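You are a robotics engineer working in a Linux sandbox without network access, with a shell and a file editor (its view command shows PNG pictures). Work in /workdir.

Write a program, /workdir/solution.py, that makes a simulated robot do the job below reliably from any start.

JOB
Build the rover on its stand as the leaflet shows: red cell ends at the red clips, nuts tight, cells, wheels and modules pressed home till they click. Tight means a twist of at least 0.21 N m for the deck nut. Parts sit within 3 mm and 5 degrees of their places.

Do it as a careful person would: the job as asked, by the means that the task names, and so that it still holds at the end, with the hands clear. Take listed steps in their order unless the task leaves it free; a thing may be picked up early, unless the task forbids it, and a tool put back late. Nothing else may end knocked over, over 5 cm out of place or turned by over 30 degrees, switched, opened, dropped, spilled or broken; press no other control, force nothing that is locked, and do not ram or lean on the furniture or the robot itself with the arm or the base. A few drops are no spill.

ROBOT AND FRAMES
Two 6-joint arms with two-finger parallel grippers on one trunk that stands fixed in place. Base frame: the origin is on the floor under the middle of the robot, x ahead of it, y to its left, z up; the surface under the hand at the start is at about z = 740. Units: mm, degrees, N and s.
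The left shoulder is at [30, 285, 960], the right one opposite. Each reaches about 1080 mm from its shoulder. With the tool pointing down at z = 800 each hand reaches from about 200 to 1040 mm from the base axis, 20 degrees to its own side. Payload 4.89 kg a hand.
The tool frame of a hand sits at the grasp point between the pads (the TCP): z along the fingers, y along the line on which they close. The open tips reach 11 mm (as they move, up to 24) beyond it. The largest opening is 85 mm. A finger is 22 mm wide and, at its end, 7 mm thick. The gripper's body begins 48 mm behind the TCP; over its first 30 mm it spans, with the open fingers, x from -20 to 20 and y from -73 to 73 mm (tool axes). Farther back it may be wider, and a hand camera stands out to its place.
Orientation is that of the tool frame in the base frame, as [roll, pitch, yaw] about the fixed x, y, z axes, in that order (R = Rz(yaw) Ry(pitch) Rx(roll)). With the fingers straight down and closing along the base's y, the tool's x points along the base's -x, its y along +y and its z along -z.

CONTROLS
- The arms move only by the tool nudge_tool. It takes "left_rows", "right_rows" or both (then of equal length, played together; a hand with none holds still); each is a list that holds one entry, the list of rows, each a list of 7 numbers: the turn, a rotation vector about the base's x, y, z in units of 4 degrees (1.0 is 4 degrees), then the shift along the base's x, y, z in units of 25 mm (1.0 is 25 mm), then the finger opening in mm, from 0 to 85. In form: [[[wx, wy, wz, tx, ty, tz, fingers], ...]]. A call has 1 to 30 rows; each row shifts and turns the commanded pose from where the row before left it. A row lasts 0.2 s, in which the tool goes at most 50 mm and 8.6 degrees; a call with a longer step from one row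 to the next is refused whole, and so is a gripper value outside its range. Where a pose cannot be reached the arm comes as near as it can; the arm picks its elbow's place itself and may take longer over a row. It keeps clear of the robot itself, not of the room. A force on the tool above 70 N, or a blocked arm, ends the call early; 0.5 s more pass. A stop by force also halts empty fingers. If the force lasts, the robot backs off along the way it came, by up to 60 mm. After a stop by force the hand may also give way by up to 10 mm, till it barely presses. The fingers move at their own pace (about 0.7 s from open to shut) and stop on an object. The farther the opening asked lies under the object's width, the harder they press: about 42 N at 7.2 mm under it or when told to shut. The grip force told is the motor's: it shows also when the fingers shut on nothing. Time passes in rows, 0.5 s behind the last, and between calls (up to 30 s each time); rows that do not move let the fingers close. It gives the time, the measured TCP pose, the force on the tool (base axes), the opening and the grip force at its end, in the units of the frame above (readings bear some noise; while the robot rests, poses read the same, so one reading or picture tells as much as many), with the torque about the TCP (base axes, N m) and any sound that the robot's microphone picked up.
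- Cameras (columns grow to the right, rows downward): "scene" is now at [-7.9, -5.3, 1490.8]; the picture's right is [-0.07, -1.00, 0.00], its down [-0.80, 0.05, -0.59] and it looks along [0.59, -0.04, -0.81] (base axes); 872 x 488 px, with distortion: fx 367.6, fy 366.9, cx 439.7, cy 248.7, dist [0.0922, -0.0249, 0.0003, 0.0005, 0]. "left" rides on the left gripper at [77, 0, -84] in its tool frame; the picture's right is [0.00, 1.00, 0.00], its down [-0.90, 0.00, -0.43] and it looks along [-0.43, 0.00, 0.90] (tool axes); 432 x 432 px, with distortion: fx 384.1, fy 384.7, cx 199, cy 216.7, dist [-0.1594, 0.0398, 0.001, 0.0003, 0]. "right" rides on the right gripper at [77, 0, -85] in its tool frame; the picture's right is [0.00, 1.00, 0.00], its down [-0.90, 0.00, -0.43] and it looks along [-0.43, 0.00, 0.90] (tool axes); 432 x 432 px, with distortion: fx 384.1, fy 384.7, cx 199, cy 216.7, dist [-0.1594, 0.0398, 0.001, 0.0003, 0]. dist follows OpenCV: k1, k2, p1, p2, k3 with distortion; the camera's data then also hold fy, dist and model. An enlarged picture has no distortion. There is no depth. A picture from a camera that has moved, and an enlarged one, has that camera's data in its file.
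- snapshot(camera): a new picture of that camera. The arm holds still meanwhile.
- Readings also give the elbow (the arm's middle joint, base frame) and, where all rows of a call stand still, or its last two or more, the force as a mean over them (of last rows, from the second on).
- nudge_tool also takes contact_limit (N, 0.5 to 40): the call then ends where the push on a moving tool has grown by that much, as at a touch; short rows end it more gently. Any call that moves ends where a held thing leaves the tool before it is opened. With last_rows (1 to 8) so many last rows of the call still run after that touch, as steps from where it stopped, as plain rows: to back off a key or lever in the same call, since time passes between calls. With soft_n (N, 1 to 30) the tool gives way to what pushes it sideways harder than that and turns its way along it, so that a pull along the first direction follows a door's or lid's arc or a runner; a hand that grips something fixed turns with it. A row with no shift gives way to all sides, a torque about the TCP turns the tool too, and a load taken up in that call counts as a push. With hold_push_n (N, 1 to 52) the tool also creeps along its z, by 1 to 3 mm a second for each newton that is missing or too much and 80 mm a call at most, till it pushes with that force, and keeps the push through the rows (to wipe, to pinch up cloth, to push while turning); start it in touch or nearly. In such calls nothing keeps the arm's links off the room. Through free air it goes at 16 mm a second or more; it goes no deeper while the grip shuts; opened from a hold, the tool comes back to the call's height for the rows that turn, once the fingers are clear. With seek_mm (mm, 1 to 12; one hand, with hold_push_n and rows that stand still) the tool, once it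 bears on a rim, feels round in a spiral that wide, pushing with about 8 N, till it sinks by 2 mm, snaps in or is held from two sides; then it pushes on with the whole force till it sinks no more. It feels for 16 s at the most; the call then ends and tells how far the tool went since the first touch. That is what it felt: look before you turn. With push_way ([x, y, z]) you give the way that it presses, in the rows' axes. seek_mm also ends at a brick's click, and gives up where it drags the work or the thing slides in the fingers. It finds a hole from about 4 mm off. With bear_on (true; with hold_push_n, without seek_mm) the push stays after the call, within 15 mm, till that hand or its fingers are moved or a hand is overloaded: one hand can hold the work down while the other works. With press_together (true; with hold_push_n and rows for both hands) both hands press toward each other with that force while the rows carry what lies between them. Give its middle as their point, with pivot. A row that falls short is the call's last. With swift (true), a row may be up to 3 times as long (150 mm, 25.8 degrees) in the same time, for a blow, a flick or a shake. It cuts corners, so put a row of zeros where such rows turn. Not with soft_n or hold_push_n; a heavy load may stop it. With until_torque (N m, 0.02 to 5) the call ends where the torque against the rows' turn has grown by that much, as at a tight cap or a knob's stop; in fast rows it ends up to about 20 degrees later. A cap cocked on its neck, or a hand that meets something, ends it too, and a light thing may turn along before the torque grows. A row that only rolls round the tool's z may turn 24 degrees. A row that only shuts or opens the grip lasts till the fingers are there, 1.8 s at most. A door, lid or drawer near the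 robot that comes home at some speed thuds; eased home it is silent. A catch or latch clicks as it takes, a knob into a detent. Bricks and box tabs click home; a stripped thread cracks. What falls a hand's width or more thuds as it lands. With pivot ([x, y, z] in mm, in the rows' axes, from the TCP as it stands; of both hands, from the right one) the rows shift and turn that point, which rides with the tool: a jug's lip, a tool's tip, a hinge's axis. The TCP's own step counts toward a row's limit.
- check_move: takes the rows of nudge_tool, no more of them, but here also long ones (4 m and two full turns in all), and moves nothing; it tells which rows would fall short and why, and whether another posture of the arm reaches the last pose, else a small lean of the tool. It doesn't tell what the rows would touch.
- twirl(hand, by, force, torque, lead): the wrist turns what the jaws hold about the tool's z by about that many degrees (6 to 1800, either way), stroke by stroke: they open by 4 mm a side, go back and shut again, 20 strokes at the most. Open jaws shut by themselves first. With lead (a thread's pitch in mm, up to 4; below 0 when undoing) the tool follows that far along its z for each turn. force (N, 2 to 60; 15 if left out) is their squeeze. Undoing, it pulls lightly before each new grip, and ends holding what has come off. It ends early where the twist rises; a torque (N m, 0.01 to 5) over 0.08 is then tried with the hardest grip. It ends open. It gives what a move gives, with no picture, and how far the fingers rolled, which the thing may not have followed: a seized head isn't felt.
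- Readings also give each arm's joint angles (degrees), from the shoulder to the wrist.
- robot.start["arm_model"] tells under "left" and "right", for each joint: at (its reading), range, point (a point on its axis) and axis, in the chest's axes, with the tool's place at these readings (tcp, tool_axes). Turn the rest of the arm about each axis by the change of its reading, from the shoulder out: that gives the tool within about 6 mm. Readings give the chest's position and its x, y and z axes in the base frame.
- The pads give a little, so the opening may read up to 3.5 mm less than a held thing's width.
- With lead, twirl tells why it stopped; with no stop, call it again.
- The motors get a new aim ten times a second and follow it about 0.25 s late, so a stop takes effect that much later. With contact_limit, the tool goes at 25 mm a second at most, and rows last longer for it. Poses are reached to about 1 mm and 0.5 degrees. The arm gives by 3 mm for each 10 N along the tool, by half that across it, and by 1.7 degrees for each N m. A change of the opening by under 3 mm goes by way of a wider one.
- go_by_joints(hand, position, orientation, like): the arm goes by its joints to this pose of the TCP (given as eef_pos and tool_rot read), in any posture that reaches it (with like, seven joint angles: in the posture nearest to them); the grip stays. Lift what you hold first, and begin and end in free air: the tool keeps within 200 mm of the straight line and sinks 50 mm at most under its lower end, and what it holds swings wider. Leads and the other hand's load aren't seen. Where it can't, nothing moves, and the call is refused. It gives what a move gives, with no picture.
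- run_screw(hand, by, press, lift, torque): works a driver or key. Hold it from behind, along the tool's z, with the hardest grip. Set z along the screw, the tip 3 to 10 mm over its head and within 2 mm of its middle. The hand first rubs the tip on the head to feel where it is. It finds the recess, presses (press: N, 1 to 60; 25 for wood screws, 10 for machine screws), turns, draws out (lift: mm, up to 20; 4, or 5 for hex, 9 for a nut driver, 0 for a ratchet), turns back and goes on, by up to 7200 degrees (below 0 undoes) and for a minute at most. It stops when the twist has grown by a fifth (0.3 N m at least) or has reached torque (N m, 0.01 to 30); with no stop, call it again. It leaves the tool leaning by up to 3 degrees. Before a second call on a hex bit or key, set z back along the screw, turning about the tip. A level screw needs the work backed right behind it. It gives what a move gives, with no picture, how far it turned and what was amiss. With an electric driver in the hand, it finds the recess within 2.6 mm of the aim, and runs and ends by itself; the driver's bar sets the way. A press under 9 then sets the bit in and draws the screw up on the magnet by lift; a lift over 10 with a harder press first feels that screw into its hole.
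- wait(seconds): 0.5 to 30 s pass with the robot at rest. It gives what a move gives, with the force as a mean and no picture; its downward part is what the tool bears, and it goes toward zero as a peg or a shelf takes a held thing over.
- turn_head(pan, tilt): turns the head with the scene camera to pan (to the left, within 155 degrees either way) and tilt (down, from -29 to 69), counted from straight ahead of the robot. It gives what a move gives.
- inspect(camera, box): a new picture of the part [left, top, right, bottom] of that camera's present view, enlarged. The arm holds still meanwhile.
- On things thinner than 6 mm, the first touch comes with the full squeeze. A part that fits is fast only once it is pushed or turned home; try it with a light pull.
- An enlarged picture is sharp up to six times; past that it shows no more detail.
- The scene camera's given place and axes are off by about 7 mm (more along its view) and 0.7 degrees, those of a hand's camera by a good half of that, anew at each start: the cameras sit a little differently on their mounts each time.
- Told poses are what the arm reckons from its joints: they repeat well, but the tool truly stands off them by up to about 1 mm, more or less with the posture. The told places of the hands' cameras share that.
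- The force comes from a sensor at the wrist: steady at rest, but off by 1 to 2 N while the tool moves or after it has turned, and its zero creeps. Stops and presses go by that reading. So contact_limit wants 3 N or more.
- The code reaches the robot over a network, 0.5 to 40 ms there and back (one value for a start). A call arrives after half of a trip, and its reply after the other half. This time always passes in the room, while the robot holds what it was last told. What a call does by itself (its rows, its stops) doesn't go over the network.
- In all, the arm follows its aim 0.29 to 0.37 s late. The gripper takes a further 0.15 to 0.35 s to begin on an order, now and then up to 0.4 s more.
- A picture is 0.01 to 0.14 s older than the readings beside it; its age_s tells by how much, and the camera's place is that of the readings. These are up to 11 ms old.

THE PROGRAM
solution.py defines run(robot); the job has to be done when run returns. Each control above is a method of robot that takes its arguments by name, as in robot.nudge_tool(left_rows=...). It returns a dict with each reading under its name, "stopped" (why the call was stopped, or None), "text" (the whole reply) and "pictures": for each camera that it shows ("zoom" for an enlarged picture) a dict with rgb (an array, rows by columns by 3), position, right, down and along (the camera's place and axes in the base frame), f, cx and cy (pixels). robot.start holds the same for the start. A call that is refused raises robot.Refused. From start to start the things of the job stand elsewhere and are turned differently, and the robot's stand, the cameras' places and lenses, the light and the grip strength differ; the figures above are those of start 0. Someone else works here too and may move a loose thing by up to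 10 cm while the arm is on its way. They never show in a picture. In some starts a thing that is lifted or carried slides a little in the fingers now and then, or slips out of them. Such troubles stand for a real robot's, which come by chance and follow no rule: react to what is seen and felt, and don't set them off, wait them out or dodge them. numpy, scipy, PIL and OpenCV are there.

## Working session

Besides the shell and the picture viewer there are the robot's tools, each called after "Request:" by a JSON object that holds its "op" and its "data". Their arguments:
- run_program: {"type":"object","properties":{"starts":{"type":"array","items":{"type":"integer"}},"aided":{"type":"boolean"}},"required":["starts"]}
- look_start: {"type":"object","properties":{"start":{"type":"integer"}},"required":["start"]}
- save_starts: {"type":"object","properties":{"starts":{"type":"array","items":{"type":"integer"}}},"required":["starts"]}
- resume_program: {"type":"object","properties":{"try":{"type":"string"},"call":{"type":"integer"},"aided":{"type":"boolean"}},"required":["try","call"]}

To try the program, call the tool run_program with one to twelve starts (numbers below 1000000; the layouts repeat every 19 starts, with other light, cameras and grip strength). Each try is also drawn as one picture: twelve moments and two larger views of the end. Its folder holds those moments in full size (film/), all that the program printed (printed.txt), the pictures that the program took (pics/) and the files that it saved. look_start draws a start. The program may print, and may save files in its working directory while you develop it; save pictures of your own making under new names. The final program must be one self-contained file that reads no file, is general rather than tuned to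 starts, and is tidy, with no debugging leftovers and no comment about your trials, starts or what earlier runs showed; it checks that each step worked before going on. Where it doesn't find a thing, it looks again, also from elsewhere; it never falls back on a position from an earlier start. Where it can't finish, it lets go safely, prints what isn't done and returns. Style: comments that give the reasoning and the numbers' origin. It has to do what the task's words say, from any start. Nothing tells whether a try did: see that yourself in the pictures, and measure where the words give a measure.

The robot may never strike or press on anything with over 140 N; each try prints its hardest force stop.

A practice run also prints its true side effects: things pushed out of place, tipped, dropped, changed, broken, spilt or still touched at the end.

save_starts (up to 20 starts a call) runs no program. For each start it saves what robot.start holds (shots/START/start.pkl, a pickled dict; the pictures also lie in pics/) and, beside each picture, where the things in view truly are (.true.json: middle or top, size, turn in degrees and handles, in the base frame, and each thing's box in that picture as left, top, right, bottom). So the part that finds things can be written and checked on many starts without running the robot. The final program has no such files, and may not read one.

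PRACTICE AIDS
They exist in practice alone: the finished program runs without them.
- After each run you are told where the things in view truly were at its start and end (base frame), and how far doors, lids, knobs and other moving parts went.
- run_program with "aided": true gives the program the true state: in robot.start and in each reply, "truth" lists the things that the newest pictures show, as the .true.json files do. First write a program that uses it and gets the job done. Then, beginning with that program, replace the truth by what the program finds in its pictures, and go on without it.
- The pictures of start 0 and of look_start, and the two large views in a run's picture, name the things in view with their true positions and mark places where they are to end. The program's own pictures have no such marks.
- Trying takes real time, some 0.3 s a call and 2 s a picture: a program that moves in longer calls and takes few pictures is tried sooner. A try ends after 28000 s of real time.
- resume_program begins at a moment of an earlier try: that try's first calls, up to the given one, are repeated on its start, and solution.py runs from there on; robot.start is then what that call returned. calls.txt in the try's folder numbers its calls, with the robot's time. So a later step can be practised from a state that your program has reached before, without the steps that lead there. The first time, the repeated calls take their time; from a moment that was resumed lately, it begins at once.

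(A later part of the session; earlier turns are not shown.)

```bash
cd /workdir; wc -l src/*.py dev/*; cat src/00_head.py src/10_models.py
```

```text
   205 src/00_head.py
   147 src/10_models.py
   348 src/20_vision.py
   231 src/30_bench.py
   197 src/40_arm.py
   208 src/50_plan.py
   510 src/60_build.py
     5 dev/build.sh
   100 dev/debug.py
    44 dev/dims.py
    20 dev/e1.py
    34 dev/e2.py
    42 dev/e3.py
    17 dev/e4.py
    43 dev/kin0.py
     2 dev/lg.sh
    25 dev/load.py
     9 dev/show.py
     6 dev/sub.py
     4 dev/t1.py
    14 dev/t2.py
     9 dev/t_ev.py
    50 dev/t_fake.py
    15 dev/t_measure.py
    31 dev/t_plan.py
    16 dev/t_sight.py
    25 dev/t_survey.py
    15 dev/t_truth.py
    22 dev/tri.py
    16 dev/view.py
    94 dev/x2_lib.py
    38 dev/x_lib.py
  2542 total
"""Build the rover on its stand, step by step as the leaflet shows.

Every part is modelled as a few boxes and cylinders.  The same models serve to find a part in a
picture, to measure how it sits in the fingers, to choose a grasp that hits nothing and to check
that it is home.  Lengths are in mm, angles in degrees, forces in N; poses are 4 x 4 matrices.
"""
import copy
import functools
import itertools

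import cv2
import numpy as np
from scipy import fft
from scipy.spatial.transform import Rotation


# ---------------------------------------------------------------------------------- geometry

EX, EY, EZ = np.eye(3)


def unit(v):
    return v / np.maximum(np.linalg.norm(v, axis=-1, keepdims=True), 1e-12)


def turn(vector):
    """The rotation matrix of a rotation vector in degrees."""
    return cv2.Rodrigues(np.radians(np.asarray(vector, float)))[0]


def turn_vector(rotation):
    return Rotation.from_matrix(rotation).as_rotvec(degrees=True)


def angle_between(a, b):
    return float(np.degrees(np.arctan2(np.linalg.norm(np.cross(a, b)), np.dot(a, b))))


def swing(a, b):
    """The shortest rotation that takes direction a to direction b."""
    return turn(unit(np.cross(a, b)) * angle_between(a, b))


def frame(place=(0, 0, 0), rotation=np.eye(3)):
    pose = np.eye(4)
    pose[:3, :3], pose[:3, 3] = rotation, place
    return pose


def inverse(pose):
    return frame(-pose[:3, :3].T @ pose[:3, 3], pose[:3, :3].T)


def apply(pose, points):
    points = np.asarray(points, float)
    return (pose[:3, :3] @ points.reshape(-1, 3).T + pose[:3, 3:]).T.reshape(points.shape)


def shifted(pose, shift):
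    return frame(pose[:3, 3] + shift, pose[:3, :3])


def twisted(pose, twist):
    """The pose turned about its own origin and shifted; twist = (turn, shift) in its own axes."""
    return pose @ frame(twist[3:], turn(twist[:3]))


def twist_between(a, b):
    step = inverse(a) @ b
    return np.r_[turn_vector(step[:3, :3]), step[:3, 3]]


def ramp(x, low, high):
    """0 at low, 1 at high, straight in between (high may be the smaller one)."""
    return np.clip((x - low) / (high - low), 0, 1)


# Paints.  METAL mirrors its surroundings and a HOLE shows what lies behind, so neither has a
# colour of its own; HAND marks the gripper, which only hides things.
(BLUE, RED, ORANGE, YELLOW, GREEN, TEAL, PURPLE, BLACK, WHITE, WOOD,
 METAL, HOLE, HAND, NOTHING) = range(14)


BOX_EDGES = [(axis, np.insert(signs, axis, 0)) for axis in range(3) for signs in itertools.product((-1, 1), (-1, 1))]


class Solid:
    """A union of painted boxes and cylinders (a cylinder's axis is its own z)."""

    def __init__(self, poses, halves, rounds, paints):
        self.poses, self.halves = np.array(poses, float), np.array(halves, float)
        self.rounds, self.paints = np.array(rounds, bool), np.array(paints, int)

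    def __add__(self, other):
        if not isinstance(other, Solid):                # the zero of an empty sum
            return self
        return Solid(*(np.concatenate([a, b]) for a, b in zip(self.columns(), other.columns())))

    __radd__ = __add__

    def __len__(self):
        return len(self.paints)

    def columns(self):
        return self.poses, self.halves, self.rounds, self.paints

    def at(self, pose):
        return Solid(pose @ self.poses, self.halves, self.rounds, self.paints)

    def only(self, keep):
        return Solid(*(column[keep] for column in self.columns()))

    def local(self, vectors):
        """These vectors in each piece's own axes: an array of pieces x 3 x vectors."""
        axes = self.poses[:, :3, :3].transpose(0, 2, 1).reshape(-1, 3)
        return (np.float32(axes) @ np.float32(vectors).T).reshape(len(self), 3, len(vectors))

    def centres(self, origin):
        """Where each piece lies as seen from the origin, in its own axes."""
        return np.float32(self.poses[:, :3, :3].transpose(0, 2, 1) @ (self.poses[:, :3, 3] - origin)[..., None])

    def distances(self, points):
        """Signed distance of each point (columns) from each piece (rows)."""
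        local, r = self.local(points) - self.centres(0), self.rounds
        local[r, 0] = np.sqrt(local[r, 0] ** 2 + local[r, 1] ** 2)
        out = np.abs(local) - np.float32(self.halves)[..., None]
        out[r, 1] = -1e3
        return np.sqrt((np.maximum(out, 0) ** 2).sum(1)) + np.minimum(out.max(1), 0)

    def near(self, point, reach):
        return self.only(self.distances(np.array([point], float))[:, 0] < reach)

    def cast(self, eye, rays):
        """For each unit ray from the eye: how far it gets, and the piece it hits (-1: none)."""
        centre, way, r = self.centres(eye), self.local(rays), self.rounds
        way[np.abs(way) < 1e-7] = 1e-7
        halves = np.float32(self.halves)[..., None]
        middle, half = centre / way, halves / np.abs(way)       # where it is between each pair of faces
        (cx, cy), (wx, wy) = centre[r, :2].transpose(1, 0, 2), way[r, :2].transpose(1, 0, 2)
        square = wx * wx + wy * wy
        chord = (halves[r, 0] ** 2 - (cx * wy - cy * wx) ** 2 / square) / square
        middle[r, 0] = middle[r, 1] = (cx * wx + cy * wy) / square
        half[r, 0] = half[r, 1] = np.sign(chord) * np.sqrt(np.abs(chord))
        enter, leave = (middle - half).max(1), (middle + half).min(1)
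        enter[(enter >= leave) | (enter < 0)] = np.inf
        depth = enter.min(0)
        return depth, np.where(np.isfinite(depth), (enter == depth).argmax(0), -1)

    def edges(self, eye, gap):
        """Points a gap apart on all edges and outlines, their tangents and their pieces."""
        found = []
        for k, (pose, half, is_round, _) in enumerate(zip(*self.columns())):
            lines = []
            if is_round:
                angles = np.linspace(0, 2 * np.pi, max(12, int(2 * np.pi * half[0] / gap)), False)
                ring = np.stack([np.cos(angles), np.sin(angles), 0 * angles], 1)
                view = apply(inverse(pose), eye)
                for end in (-1, 1) if half[2] > 0.2 else (1,):
                    found.append((pose, k, ring * half[0] + EZ * end * half[2], ring[:, [1, 0, 2]] * (-1, 1, 0)))
                if np.hypot(*view[:2]) > half[0]:
                    for side in (-1, 1):
                        a = np.arctan2(view[1], view[0]) + side * np.arccos(half[0] / np.hypot(*view[:2]))
                        lines.append((2, half[0] * np.array([np.cos(a), np.sin(a), 0])))
            else:
                lines = [(axis, half * signs) for axis, signs in BOX_EDGES]
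            for axis, middle in lines:
                length = 2 * half[axis] - 1.4           # corners are rounded, so stay off them
                if length > 0:
                    count = int(length / gap) + 1
                    along = (np.arange(count) + 0.5 - count / 2) * length / count
                    way = np.tile(np.eye(3)[axis], (count, 1))
                    found.append((pose, k, middle + along[:, None] * way, way))
        return (np.concatenate([apply(pose, p) for pose, _, p, _ in found]),
                np.concatenate([t @ pose[:3, :3].T for pose, _, _, t in found]),
                np.concatenate([np.full(len(p), k) for _, k, p, _ in found]))

    def skin(self, gap):
        """Points about a gap apart all over the surface."""
        found = []
        for pose, half, is_round, _ in zip(*self.columns()):
            grid = np.stack(np.meshgrid(*(np.linspace(-1, 1, int(2 * h / gap) + 2) for h in half)), -1)
            grid = grid[np.abs(grid).max(-1) == 1]
            if is_round:
                grid[:, :2] = unit(grid[:, :2]) * np.abs(grid[:, :2]).max(1, keepdims=True)
            found.append(apply(pose, grid * half))
        points = np.concatenate(found)
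        return points[self.distances(points).min(0) > -0.5]


def box(x, y, z, paint):
    """A box from its three ranges; a single number stands for a range about zero."""
    low, high = np.array([(-r, r) if np.isscalar(r) else sorted(r) for r in (x, y, z)], float).T
    return Solid([frame((low + high) / 2)], [(high - low) / 2], [False], [paint])


def rod(start, end, radius, paint):
    start, end = np.array(start, float), np.array(end, float)
    way = unit(end - start)
    rotation = swing(EZ, way if way[2] >= 0 else -way)
    return Solid([frame((start + end) / 2, rotation)],
                 [(radius, radius, np.linalg.norm(end - start) / 2)], [True], [paint])


def post(z, radius, paint, x=0, y=0):
    return rod((x, y, z[0]), (x, y, z[1]), radius, paint)


# ------------------------------------------------------------------------------------ the kit
# All sizes were measured on the kit itself.  The rover's frame has its origin on top of the
# chassis plate, midway between the studs, with x to the rear and y to the left.  A part's own
# frame has the rover's axes once it is fitted.

MAT_Z, TABLE_Z = -31, -41
PLATE_HEIGHT = 740 - TABLE_Z        # first guess, from the table's height; a touch settles it
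STUD_X, CELL_X, POCKET_Y = 66, 22, 31.3
STUD_TOP, DECK_Z, DECK_TOP = 44, 20, 26


def chassis_model():
    model = (box((-84, 95), 55, (-5, 0), BLUE) + box((-115, -84), 39.5, (-5, 0), BLUE)
             + box((-108.2, -102.2), 12, (0, 6.3), BLACK))
    for a, b in itertools.product((-1, 1), (-1, 1)):
        if a > 0:                                       # the nose's slanted sides
            model += box(17, (0, -b * 13), (-5, 0), BLUE).at(frame((-99.3, b * 47.4, 0), turn(EZ * b * 26)))
        model += box((a * CELL_X - 8.8, a * CELL_X + 8.8), (b * 33.4, b * 37), (0, 12.5), RED if b < 0 else BLACK)
        pocket = box(10.4, (-21.2, -18.4), (0, 6), BLUE) + box(10.4, (18.4, 21.2), (0, 6), BLUE)
        for c in (-1, 1):
            model += box((a * CELL_X + c * 9.6, a * CELL_X + c * 12.4), (b * 20.1, b * 25.9), (0, 8.5), BLACK)
            pocket += box((c * 10.4, c * 13.2), 21.2, (0, 9), BLUE)
        model += pocket.at(frame((a * STUD_X, b * POCKET_Y, 0)))
    for x in (-STUD_X, STUD_X):
        model += post((0, 20.5), 4, BLUE, x) + post((20.5, STUD_TOP - 1), 4, WHITE, x)
    return model


CHASSIS = chassis_model()
STAND = (box((-121, 101), 30, (MAT_Z, -5), WOOD) + box(20, 61.5, (MAT_Z, -5), WOOD)
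         + box((-121, -115.5), 30, (-5, -1), WOOD) + box((95.5, 101), 30, (-5, -1), WOOD)
         + box(20, (55.5, 61.5), (-5, -1), WOOD) + box(20, (-61.5, -55.5), (-5, -1), WOOD))
# The mat is a loose board that carries the stand, and wooden strips for the cells and the deck.
# Walls and a shelf close in the table behind and at both ends.
MAT = box((-200, 160), 430, (TABLE_Z, MAT_Z), NOTHING)
FLOOR = (box(900, 1200, (TABLE_Z - 30, TABLE_Z), NOTHING) + MAT + box((500, 900), 1200, 2000, NOTHING)
         + sum(box(900, (side * 740, side * 1200), 2000, NOTHING) for side in (1, -1))
         + sum(box((x - 1.5, x + 1.5), (160, 200), (MAT_Z, MAT_Z + 3), WOOD) for x in (41, 59, 96, 114))
         + sum(box((68, 132), (y - 4, y + 4), (MAT_Z, MAT_Z + 8), WOOD) for y in (-235, -305)))
# The leaflet is an A3 board that leans back; its frame's origin is the middle of its foot.
LEAFLET = box((0, 5), 211, (0, 300), WHITE)
LEAFLET_LEAN, LEAFLET_COLUMNS, LEAFLET_ROWS = 30, (-202, -101, 0, 101, 202), (5, 95, 184.5, 272.5)


def spins(axis, count):
    return [frame(rotation=turn(axis * 360 * k / count)) for k in range(count)]


def both_ends(z, radius, paint):
    return post((z - 0.02, z), radius, paint) + post((-z, 0.02 - z), radius, paint)


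class Kind:
    """One kind of part.

    key is the paint that gives it away.  ups are its axes that may point up as it lies, the
    usual one first.  axis is the one it is round about, if any, and twins are the turns that
    leave it unchanged.  Each grip is (point, closing direction, width, and the most and the least
    that the fingertips may reach past the point), the best grip first.
    """

    def __init__(self, name, count, solid, key, ups, grips, axis=None, twins=(np.eye(4),)):
        self.name, self.count, self.solid, self.key = name, count, solid, key
        self.ups, self.grips, self.axis, self.twins = ups, grips, axis, np.array(twins)
        self.paints = np.unique(np.where(solid.paints == METAL, WHITE, solid.paints))
        self.ends_differ = len(twins) < 48
        self.skin = solid.skin(3)
        self.middle = (self.skin.min(0) + self.skin.max(0)) / 2
        self.radius = np.linalg.norm(self.skin - self.middle, axis=1).max()

    def resting(self, up, yaw, spot):
        """The pose with that axis up, its middle over the spot and its lowest point level with it."""
        rotation = turn(EZ * yaw) @ (swing(up, EZ) if up[2] > -1 else turn(EX * 180))
        middle = rotation @ self.middle
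        return frame(spot - np.array([middle[0], middle[1], (self.skin @ rotation[2]).min()]), rotation)


FLIPS = spins(EX, 2)
SPACER = Kind('spacer', 2, post((-9.95, 9.95), 8, WHITE) + both_ends(10, 4.4, HOLE), WHITE, (EZ, EX),
              [((0, 0, 5), EY, 16, 6, 3), ((0, 0, 0), EY, 16, 6, 2)], EZ,
              [s @ f for f in FLIPS for s in spins(EZ, 24)])
NUT = Kind('nut', 2, post((-6.9, 6.9), 13.8, METAL) + both_ends(6.95, 13.8, WHITE) + both_ends(7, 4.35, HOLE),
           WHITE, (EZ, EX), [((0, 0, 2), EY, 28, 4, 0)], EZ, [s @ f for f in FLIPS for s in spins(EZ, 24)])
WHEEL = Kind('wheel', 4, post((-7, 7), 27.7, BLACK) + post((-7.9, 7.9), 24, BLACK)
             + both_ends(7.95, 20.3, WHITE) + both_ends(8, 3.2, HOLE), BLACK, (EZ, EX),
             [((0, 0, 0), EY, 56, 6, 0)], EZ, [s @ f for f in FLIPS for s in spins(EZ, 24)])
CELL = Kind('cell', 2, rod((0, -20, 0), (0, 32.2, 0), 9, GREEN) + rod((0, -32.2, 0), (0, -20, 0), 9, RED),
            GREEN, (EZ,), [((0, y, 0), EX, 18, 6, 3) for y in (0, 7, -7, 20, -20)] + [((0, 0, 0), EY, 65, 6, 0)], EY, spins(EY, 24))
MOTOR = Kind('motor', 4, box(10, (-3, 18), 10, YELLOW) + box(9.5, (-18, -3), 9.5, METAL)
             + rod((0, 18, 0), (0, 39, 0), 2.9, METAL), YELLOW, (EZ, EY),
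             [((0, 2, 4), EX, 20, 7, 2)], twins=spins(EY, 4))
LINE = Kind('line sensor', 1, box(7.5, 28, (0, 10.7), RED)
            + sum(box((-8.4, -3), (y - 3, y + 3), (2.5, 11.4), BLACK) for y in (-20, 0, 20)),
            RED, (EZ, EX, -EX, -EZ), [((0, 0, 6), EY, 56, 3, 0)] + [((0, y, 6), EX, 16, 3, 0) for y in (0, 18, -18)])
DECK = Kind('deck', 1, box(103, 27, (0, 5.6), ORANGE) + box((-97, -91), 9, (5.6, 12.2), BLACK)
            + box(16, 2.9, (5.6, 12.2), BLACK) + post((5.6, 12.2), 4, BLACK, 94)
            + sum(post((5.6, 5.65), 4.5, HOLE, x) for x in (-STUD_X, STUD_X)), ORANGE, (EZ,),
            [((x, 0, 3), EY, 54, 6, 1) for x in (0, 30, -30, 60, -60)])
BOARD = Kind('controller', 1, box(27.8, 21.8, (11, 13.5), GREEN) + box(21, 13, (0, 11), BLACK)
             + box(24, (16.2, 21.8), (13.5, 21), BLACK) + box(24, (-21.8, -16.2), (13.5, 21), BLACK)
             + box((-4, 12), 8, (13.5, 16), BLACK) + box((17.2, 28), 6.9, (13.5, 20), METAL)
             + box((17.2, 28), 6.9, (20, 20.05), WHITE) + post((13.5, 17.5), 3.5, RED, -17.8),
             GREEN, (EZ, -EZ, EY, -EY), [((0, 0, 15), EY, 44, 8, 2), ((0, 0, 13), EX, 56, 6, 2)])
SONAR = Kind('sonar', 1, box((1, 5), 22.8, (11.5, 33.8), TEAL) + box(7.3, 15.9, (0, 10.7), BLACK)
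             + sum(rod((-7.8, y, 23), (1, y, 23), 7.8, METAL) + rod((-7.85, y, 23), (-7.8, y, 23), 6.7, BLACK)
                   for y in (-13, 13)),
             TEAL, (EZ, -EX, EX), [((3, 0, 23), EY, 46, 8, 2), ((-1.4, 0, 23), EX, 13, 6, 2)])
BEACON = Kind('beacon', 1, post((0, 7.4), 7.8, BLACK) + post((7.4, 22), 8, PURPLE) + post((22, 24.3), 7.2, PURPLE)
              + post((24.3, 25.6), 5, PURPLE), PURPLE, (EZ, EX), [((0, 0, 14), EY, 16, 8, 2)], EZ, spins(EZ, 24))
PLATE = Kind('chassis', 1, CHASSIS, BLUE, (EZ,), [])
# Parts with a telling colour come first: once found, they can't be taken for a plain one.
KINDS = (DECK, MOTOR, CELL, BOARD, LINE, SONAR, BEACON, WHEEL, NUT, SPACER)


def fingertip(width):
    """How far the tips reach past the TCP: they swing on 57.5 mm links, 11 mm when wide open."""
    return np.sqrt(57.5 ** 2 - (width / 2 - 5.7) ** 2) - 33.2


def fingers(width):
    """The two fingers in the tool's frame; the first two pieces are their pads."""
    half, tip = width / 2, fingertip(width)

    def link(a, b, across):
        a, b = np.array([0, *a]), np.array([0, *b])
        return box(across, 6, np.linalg.norm(b - a) / 2 + 3, HAND).at(frame((a + b) / 2, swing(EZ, b - a)))

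    pad = box(11, (half, half + 7.5), (tip - 37.5, tip), HAND)
    back = box(8.5, (half + 7.5, half + 13), (tip - 40, tip - 6), HAND)
    links = (link((half + 8, tip - 42), (half + 25, tip - 51), 14)
             + link((half + 25, tip - 51), (64 + width / 20, -72 - width / 7), 14)
             + link((half + 7, tip - 45), (13, -77), 19.5))
    return sum(piece + piece.at(frame(rotation=turn(EZ * 180))) for piece in (pad, back, links))


# The gripper's body, the wrist, the camera and the plug opposite it.
PALM = (box(18, 22, (-92, -50), HAND) + box(20, 42, (-92, -68), HAND) + post((-140, -88), 38, HAND)
        + post((-290, -140), 45, HAND) + box((30, 98), 17, (-125, -79), HAND) + box((-56, -30), 19, (-127, -78), HAND))


@functools.lru_cache(None)
def hand_model(width):
    """The whole hand at that opening, as a solid and as points on its surface."""
    solid = fingers(width)
    return solid + PALM, np.concatenate([solid.only(slice(2)).skin(3.7), solid.only(slice(2, None)).skin(7), PALM.skin(16)])
```

```bash
cd /workdir; cat src/20_vision.py
```

```text
# ------------------------------------------------------------------------------------ vision

MAT_COLOUR = np.array([0.80, 0.92, 1.0])        # the mat's slate blue in neutral light
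# Hue, its tolerance and the saturation from which each coloured paint counts.  Sheen pales
# a paint to about half of its saturation; the mat's stays under 0.35.
HUES = {BLUE: (218, 16, 0.40), RED: (358, 12, 0.38), ORANGE: (25, 9, 0.45), YELLOW: (52, 11, 0.40),
        GREEN: (135, 22, 0.28), TEAL: (179, 12, 0.40), PURPLE: (274, 22, 0.28), WOOD: (39, 10, 0.18)}


class View:
    """An undistorted picture with its camera, white-balanced and scaled by the mat's brightness."""

    def __init__(self, picture, mount=np.eye(4), gains=np.ones(3), hands=None):
        axes = np.array([picture['right'], picture['down'], picture['along']]).T
        self.told = frame(picture['position'], Rotation.from_matrix(axes).as_matrix())
        self.pose = self.told @ mount
        self.f, self.centre = picture['f'], np.array([picture['cx'], picture['cy']])
        self.raw, self.hands = picture['rgb'], hands
        self.size = np.array(self.raw.shape[1::-1])
        self.over_mat, self.glare = np.ones(self.raw.shape[:2], np.float32), False
        self.balance(gains)

    def balance(self, gains):
        self.image = cv2.GaussianBlur(self.raw.astype(np.float32), (0, 0), 0.7) * np.float32(gains / 255)
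        self.hsv = cv2.cvtColor(self.image, cv2.COLOR_RGB2HSV)
        self.maps = {}
        hue, saturation, value = self.hsv.transpose(2, 0, 1)
        mat = (np.abs(hue - 203) < 25) & (saturation > 0.1) & (saturation < 0.33) & (value > 0.25)
        self.level = float(np.percentile(value[mat], 60)) if mat.mean() > 0.04 else 0.52

    def lenient(self, light=1.0):
        """The same view for a part that is known to be there and gets that share of the light.

        A flat face that mirrors a lamp loses its colour; a search can't allow for that, a measurement can.
        """
        view = copy.copy(self)
        view.level, view.maps, view.glare = light * self.level, {}, True
        return view

    @property
    def eye(self):
        return self.pose[:3, 3]

    def project(self, points):
        local = apply(inverse(self.pose), points)
        return local[..., :2] / np.maximum(local[..., 2:], 1) * self.f + self.centre

    def rays(self, pixels):
        plane = (np.asarray(pixels, float) - self.centre) / self.f
        return unit(np.concatenate([plane, np.ones_like(plane[..., :1])], -1)) @ self.pose[:3, :3].T

    def on_level(self, pixels, z):
        rays = self.rays(pixels)
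        return self.eye + rays * ((z - self.eye[2]) / np.minimum(rays[..., 2:], -1e-3))

    def inside(self, pixels, margin=0):
        within = (pixels >= margin) & (pixels <= self.size - 1 - margin)
        return within[..., 0] & within[..., 1]

    def scale(self, point):
        """Pixels per mm at that point."""
        return self.f / max(apply(inverse(self.pose), point)[2], 1)

    def fineness(self):
        """Pixels per mm on the mat, in the middle of the picture."""
        return max(0.5, self.scale(self.on_level(self.size / 2, PLATE_HEIGHT + MAT_Z)))

    def set_mat(self, mat):
        """Note which pixels have the mat behind them: only there does white tell anything."""
        coarse = np.stack(np.meshgrid(*(np.arange(1, n, 3) for n in self.size)), -1)
        local = apply(inverse(mat.poses[0]), self.on_level(coarse, mat.poses[0, 2, 3] + mat.halves[0, 2]))
        within = (np.abs(local[..., :2]) < mat.halves[0, :2] - 2).all(-1)
        self.over_mat = cv2.resize(np.float32(within), tuple(map(int, self.size)))

    def telling(self, paint):
        """For each pixel, 1 if finding that paint there means something."""
        return self.over_mat if paint == WHITE else np.ones_like(self.over_mat)

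    def oddness(self):
        """How unlike each pixel is to all that lie 22 mm from it: 1 on a small thing, 0 along an edge."""
        if NOTHING not in self.maps:
            value = cv2.GaussianBlur(self.hsv[..., 2], (0, 0), self.fineness())
            reach, least = int(22 * self.fineness()), np.inf
            padded = np.pad(value, reach, 'edge')
            for angle in np.radians(np.arange(0, 360, 6)):
                row, column = (reach + round(reach * part) for part in (np.sin(angle), np.cos(angle)))
                least = np.minimum(least, np.abs(padded[row:, column:][:self.size[1], :self.size[0]] - value))
            self.maps[NOTHING] = np.float32(ramp(least / self.level, 0.01, 0.06))
        return self.maps[NOTHING]

    def likeness(self, paint):
        """For each pixel, from 0 to 1, how well it passes for that paint."""
        if paint not in self.maps:
            hue, saturation, value = self.hsv.transpose(2, 0, 1)
            bright = value / self.level
            if paint in HUES:
                middle, tolerance, pale = HUES[paint]
                off = np.abs((hue - middle + 180) % 360 - 180)
                like = (ramp(off, 1.7 * tolerance, tolerance) * ramp(saturation, pale - 0.08, pale + 0.06)
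                        * ramp(bright, 0.15, 0.3))
            elif paint == BLACK:
                chroma = saturation * bright
                like = ramp(bright, 0.95, 0.6) * np.maximum(ramp(chroma, 0.2, 0.1), ramp(bright, 0.65, 0.4))
            elif paint == WHITE:
                warm = np.abs(hue - 203) > 45                   # the mat is always bluish
                like = ramp(bright, 0.7, 1.0) * ramp(saturation, np.where(warm, 0.26, 0.17), np.where(warm, 0.16, 0.09))
            elif paint == HOLE:                                 # darker than what lies within 5 mm
                size = 2 * int(5 * self.fineness()) + 1
                like = ramp(value / np.maximum(cv2.dilate(value, np.ones((size, size))), 0.01), 0.9, 0.65)
            else:
                like = np.full_like(hue, 0.5)
            self.maps[paint] = like.astype(np.float32)
        return self.maps[paint]

    def passing(self, paint):
        """Like likeness, but in a lenient view the paint may also be paled to a tint or a grey."""
        if not self.glare or paint >= WHITE:
            return self.likeness(paint)
        if (paint, WHITE) not in self.maps:
            hue, saturation, value = self.hsv.transpose(2, 0, 1)
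            like = 0.45 * ramp(saturation, 0.14, 0.09)
            if paint in HUES:
                middle, tolerance, _ = HUES[paint]
                off = np.abs((hue - middle + 180) % 360 - 180)
                like = np.maximum(like, 0.9 * ramp(off, 1.7 * tolerance, tolerance) * ramp(saturation, 0.06, 0.16))
            self.maps[paint, WHITE] = np.float32(np.maximum(like * ramp(value / self.level, 0.5, 0.8), self.likeness(paint)))
        return self.maps[paint, WHITE]


def sample(image, pixels):
    pixels = pixels.astype(np.float32)
    return cv2.remap(image, pixels[..., 0], pixels[..., 1], cv2.INTER_LINEAR, borderMode=cv2.BORDER_REPLICATE)


class Outline:
    """The colour borders that a solid should show in a view, and where the picture has them.

    shift is how far (pixels, along normals) each border really lies from where it is expected,
    weight how clear it is, and slope the change of shift per mm that its point moves.
    """

    def __init__(self, view, solid, reach, others=None):
        scale = view.scale(solid.poses[:, :3, 3].mean(0))
        points, tangents, pieces = solid.edges(view.eye, max(1.0, 4 / scale))
        pixels = view.project(points)
        along = unit(view.project(points + 0.1 * tangents) - pixels)
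        normals = np.stack([-along[:, 1], along[:, 0]], 1)
        keep = view.inside(pixels, 3)
        scene = sum(s for s in (solid, others, view.hands) if s is not None)
        distance = np.linalg.norm(points - view.eye, axis=1)
        keep[keep] = scene.cast(view.eye, view.rays(pixels[keep]))[0] > distance[keep] - 0.6
        points, pixels, normals, along, pieces = (a[keep] for a in (points, pixels, normals, along, pieces))
        hits = [scene.cast(view.eye, view.rays(pixels + side * 0.3 * scale * normals))[1] for side in (-1, 1)]
        paints = [np.where(hit < 0, NOTHING, scene.paints[hit]) for hit in hits]
        keep = (((hits[0] == pieces) | (hits[1] == pieces)) & (paints[0] != paints[1])
                & (np.minimum(*paints) < METAL))
        if view.hands is not None:                      # stay well off the fingers' outline
            for side in (-1, 1):
                beside = view.rays(pixels + side * (1.0 * scale + 2) * normals)
                keep &= view.hands.cast(view.eye, beside)[1] < 0
        self.points, self.pixels, self.normals, self.pieces = (a[keep] for a in (points, pixels, normals, pieces))
        self.paints, self.scale = [p[keep] for p in paints], scale
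        self.slope = np.stack([((view.project(self.points + 0.1 * axis) - self.pixels) * self.normals).sum(1) / 0.1
                               for axis in np.eye(3)], 1)
        self.shift = self.weight = np.zeros(0)
        if keep.any():
            self.search(view, along[keep], max(2.5, reach * scale))

    def search(self, view, along, reach):
        side = 3                                        # the colours are read this many pixels off
        steps = np.arange(-int(reach) - side - 1, int(reach) + side + 2)
        line = self.pixels[:, None] + steps[None, :, None] * self.normals[:, None]
        colours = sum(sample(view.image, line + k * along[:, None]) for k in (-1.3, 0, 1.3)) / 3
        strength = np.linalg.norm(np.gradient(colours, axis=1), axis=2) / view.level
        fits = np.ones_like(strength)
        for paint in np.unique(self.paints):
            if paint < METAL:
                passing, like = sample(view.passing(paint), line), sample(view.likeness(paint), line)
                for sign, paints in zip((-1, 1), self.paints):
                    own, across = np.roll(passing, -sign * side, 1), np.roll(like, sign * side, 1)
                    fits[paints == paint] *= ((0.08 + 0.92 * own) * (1 - 0.6 * across))[paints == paint]
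        peak = (strength >= np.roll(strength, 1, 1)) & (strength > np.roll(strength, -1, 1)) & (np.abs(steps) <= reach)
        clear = peak * np.sqrt(fits) * strength / (strength + 0.06)
        best = (clear * np.exp(-0.7 * (steps / reach) ** 2)).argmax(1).clip(1, len(steps) - 2)
        rows = np.arange(len(best))
        before, top, after = (strength[rows, best + k] for k in (-1, 0, 1))
        self.shift = steps[best] + np.clip(0.5 * (after - before) / np.maximum(2 * top - before - after, 1e-6), -1, 1)
        self.weight = clear[rows, best] * view.inside(self.pixels + self.shift[:, None] * self.normals, 2)

    def equations(self, pose, reach):
        """Weighted rows of "a twist of that pose moves each border to where it is seen"."""
        local, slope = apply(inverse(pose), self.points), self.slope @ pose[:3, :3]
        jacobian = np.hstack([np.radians(np.cross(local, slope)), slope])
        # Single borders are good to about 0.3 pixels or 0.1 mm, but neighbours err alike.
        error = 3 * np.hypot(0.3, 0.1 * self.scale)
        weight = self.weight / np.sqrt(1 + (self.shift / max(0.6, 0.4 * reach * self.scale)) ** 2) / error
        return jacobian * weight[:, None], self.shift * weight

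    def agreement(self):
        """How much of the expected outline is there, from 0 to about 0.8."""
        return self.weight * np.exp(-0.5 * (self.shift / np.hypot(0.9, 0.3 * self.scale)) ** 2)


def fit(views, solid, pose, spread, reaches=(4, 2.5, 1.5, 1, 0.7), others=None):
    """Move a solid from a guessed pose onto its outline in the views; give the pose and the match.

    spread is how far the guess may be off (turns, then shifts, in the pose's own axes) or a
    6 x 6 matrix that takes a twist to its size in such units.
    """
    guess, stiffness = pose, np.diag(1 / np.array(spread, float)) if np.ndim(spread) == 1 else spread
    for reach in reaches:
        outlines = [Outline(view, solid.at(pose), reach, others) for view in views]
        rows = [o.equations(pose, reach) for o in outlines] + [(stiffness, stiffness @ twist_between(pose, guess))]
        pose = twisted(pose, np.linalg.lstsq(*(np.concatenate(r) for r in zip(*rows)), rcond=None)[0])
    seen = np.concatenate([Outline(view, solid.at(pose), reaches[-1], others).agreement() for view in views])
    return pose, float(seen.sum() / (len(seen) + 5))


def patch(view, point, radius, fineness):
    """A square grid of pixels round a point, with so many to the mm."""
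    count = int(radius * fineness)
    steps = np.arange(-count, count + 1) * view.scale(point) / fineness
    return view.project(point) + np.stack(np.meshgrid(steps, steps), -1)


def in_sight(view, pixels, distance, others):
    """Which of these pixels are in the picture, with nothing known nearer than that distance."""
    free = view.inside(pixels)
    for solid in (others, view.hands):
        if solid is not None and len(solid):
            depth = solid.cast(view.eye, view.rays(pixels).reshape(-1, 3))[0].reshape(free.shape)
            free &= depth > distance
    return free


def drawn(view, solid, pixels):
    """The paint and the distance of the solid in each of these pixels."""
    rays = view.rays(pixels).reshape(-1, 3)
    depth, piece = solid.cast(view.eye, rays)
    paints = np.where(piece < 0, NOTHING, solid.paints[piece])
    metal = np.flatnonzero(paints == METAL)             # it looks white where it mirrors the ceiling
    paints[metal[solid.distances(view.eye + rays[metal] * depth[metal, None] + EZ).min(0) > 0.7]] = WHITE
    return paints.reshape(pixels.shape[:2]), depth.reshape(pixels.shape[:2])


def rim(paints, width):
    """A band of that many pixels round what is drawn, one pixel off it."""
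    inside = np.uint8(paints != NOTHING)
    return cv2.dilate(inside, np.ones((2 * width + 3,) * 2)) > cv2.dilate(inside, np.ones((3, 3)))


def shown(view, kind, pose, others):
    """The share of a part at that pose that the view would show."""
    pixels = patch(view, apply(pose, kind.middle), kind.radius, 12 / kind.radius)
    paints, depth = drawn(view, kind.solid.at(pose), pixels)
    return (in_sight(view, pixels, depth - 1, others) & (paints != NOTHING)).sum() / max(1, (paints != NOTHING).sum())


def colour_match(view, kind, pose, others):
    """From 0 to 1: each paint is where it should be, and the key paint ends where the part does."""
    middle = apply(pose, kind.middle)
    pixels = patch(view, middle, kind.radius + 5, min(1.5, 60 / kind.radius))
    paints, depth = drawn(view, kind.solid.at(pose), pixels)
    free = in_sight(view, pixels, np.where(paints == NOTHING, np.linalg.norm(middle - view.eye), depth - 1), others)
    sums = np.array([(sample(view.passing(p), pixels)[(paints == p) & free].sum(), ((paints == p) & free).sum())
                     for p in kind.paints])
    if sums[:, 1].sum() < 0.15 * (paints != NOTHING).sum():
        return 0.0
    shares = np.sqrt(sums[:, 1])                        # small paints count for more than their area
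    found = (sums[:, 0] / np.maximum(sums[:, 1], 1)) @ shares / shares.sum()
    beyond = sample(view.likeness(kind.key) * (0.3 + 0.7 * view.telling(kind.key)), pixels)[rim(paints, 3) & free]
    return float(found * (1 - (0.4 if kind.key == BLACK else 0.8) * beyond.sum() / (len(beyond) + 1)))


def guesses(view, kind, spot, slack, others):
    """Resting poses within slack of a spot on the floor that suit the colours best, best first."""
    fineness = min(0.9, 28 / kind.radius)
    point = spot + EZ * min(kind.radius, 12)
    wide, narrow = (patch(view, point, kind.radius + 7 + extra, fineness) for extra in (slack, 0))
    free = in_sight(view, wide, np.linalg.norm(point - view.eye) + 10, others)
    blur = 0.3 * view.scale(point) / fineness
    size, places = (fft.next_fast_len(len(wide), True),) * 2, len(wide) - len(narrow) + 1
    telling = {p: sample(view.telling(p), wide) * free for p in kind.paints}
    seen = {p: sample(cv2.GaussianBlur(view.likeness(p), (0, 0), blur), wide) * telling[p] for p in kind.paints}
    shade = sample(cv2.GaussianBlur(view.hsv[..., 2], (0, 0), blur), wide) / view.level
    borders = ramp(np.hypot(*np.gradient(shade)), 0.01, 0.06) * free
    # A paint counts for a pose where it is seen and against it where not.  The key paint counts
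    # against it on the rim, and a change of shade for it on the borders between its paints.
    spectra = fft.rfft2(np.float32([2 * seen[p] - 0.8 * telling[p] for p in seen]
                                   + [-0.5 * seen[kind.key], borders - cv2.GaussianBlur(borders, (0, 0), 3)]), size)
    found = []
    for up in kind.ups:
        is_round = kind.axis is not None and abs(up @ kind.axis) > 0.5
        best = []
        for yaw in [0] if is_round else np.arange(0, 360, 6 if kind.radius > 60 else 15):
            pose = kind.resting(up, yaw, spot)
            paints = drawn(view, kind.solid.at(pose), narrow)[0]
            lines = cv2.morphologyEx(np.uint8(paints), cv2.MORPH_GRADIENT, cv2.getStructuringElement(cv2.MORPH_CROSS, (3, 3)))
            stencils = fft.rfft2(np.float32([paints == p for p in seen] + [rim(paints, 2), lines > 0]), size)
            score = fft.irfft2((spectra * stencils.conj()).sum(0), size)[:places, :places]
            row, column = np.array(np.unravel_index(score.argmax(), score.shape)) + len(narrow) // 2
            best.append((score.max(), yaw, shifted(pose, view.on_level(wide[row, column], point[2]) - point)))
        first = max(best, key=lambda b: b[0])
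        # A part that is nearly alike from both ends needs the opposite heading tried as well.
        back = [b for b in best if abs((b[1] - first[1]) % 360 - 180) < 40 and kind.ends_differ]
        found += [first] + ([max(back, key=lambda b: b[0])] if back else [])
    found.sort(key=lambda b: -b[0])
    return [pose for top, _, pose in found[:4] if top > max(0, 0.6 * found[0][0])]


def stiffness_of(pose, kind, spread):
    """The matrix for fit from a spread given in the axes that the pose is given in."""
    own = np.zeros((6, 6))
    own[:3, :3] = own[3:, 3:] = pose[:3, :3]
    stiffness = own / np.array(spread)[:, None]
    return stiffness if kind.axis is None else np.vstack([stiffness, np.r_[kind.axis, 0, 0, 0]])


def resting_spread(pose, kind, tilt, lift):
    """For a part that lies on something: tilt and lift say how firmly."""
    return stiffness_of(pose, kind, (tilt, tilt, 10, 6, 6, lift))


def settle(views, kind, pose, others, spread, reaches=(4, 2.5, 1.5, 1, 0.7)):
    """Fit a part in the views; give its pose and a score that is about 0.3 to 0.7 if it is there."""
    pose, edges = fit(views, kind.solid, pose, spread, reaches, others)
    colours = [c for c in (colour_match(view, kind, pose, others) for view in views) if c > 0]
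    return pose, edges * float(np.mean(colours or [0]))


def blobs(view, kind, others):
    """The pixels round which there is most of the kind's key paint, not counting known things."""
    shrink = 0.4 / view.fineness()
    like = view.likeness(kind.key) * view.telling(kind.key)
    if kind.key == WHITE:
        like = like + view.oddness() * (1 - view.over_mat)
    like = cv2.resize(like, None, None, shrink, shrink, cv2.INTER_AREA)
    pixels = (np.stack(np.meshgrid(*map(np.arange, like.shape[::-1])), -1) + 0.5) / shrink - 0.5
    some = like > 0.1
    if some.any() and others:                           # a part may have dropped on the plate or the deck
        behind = drawn(view, others + view.hands, pixels[some][None])[0][0]
        like[some] *= np.isin(behind, (NOTHING, BLUE, ORANGE)) & (behind != kind.key)
    size = 0.4 * min(0.5 * kind.radius, 22)
    peaks = cv2.GaussianBlur(like, (0, 0), size) - 0.8 * cv2.GaussianBlur(like, (0, 0), 3 * size)
    top = (peaks == cv2.dilate(peaks, np.ones((2 * int(size) + 3,) * 2))) & (peaks > 0.025)
    return pixels[top][np.argsort(-peaks[top])]
```

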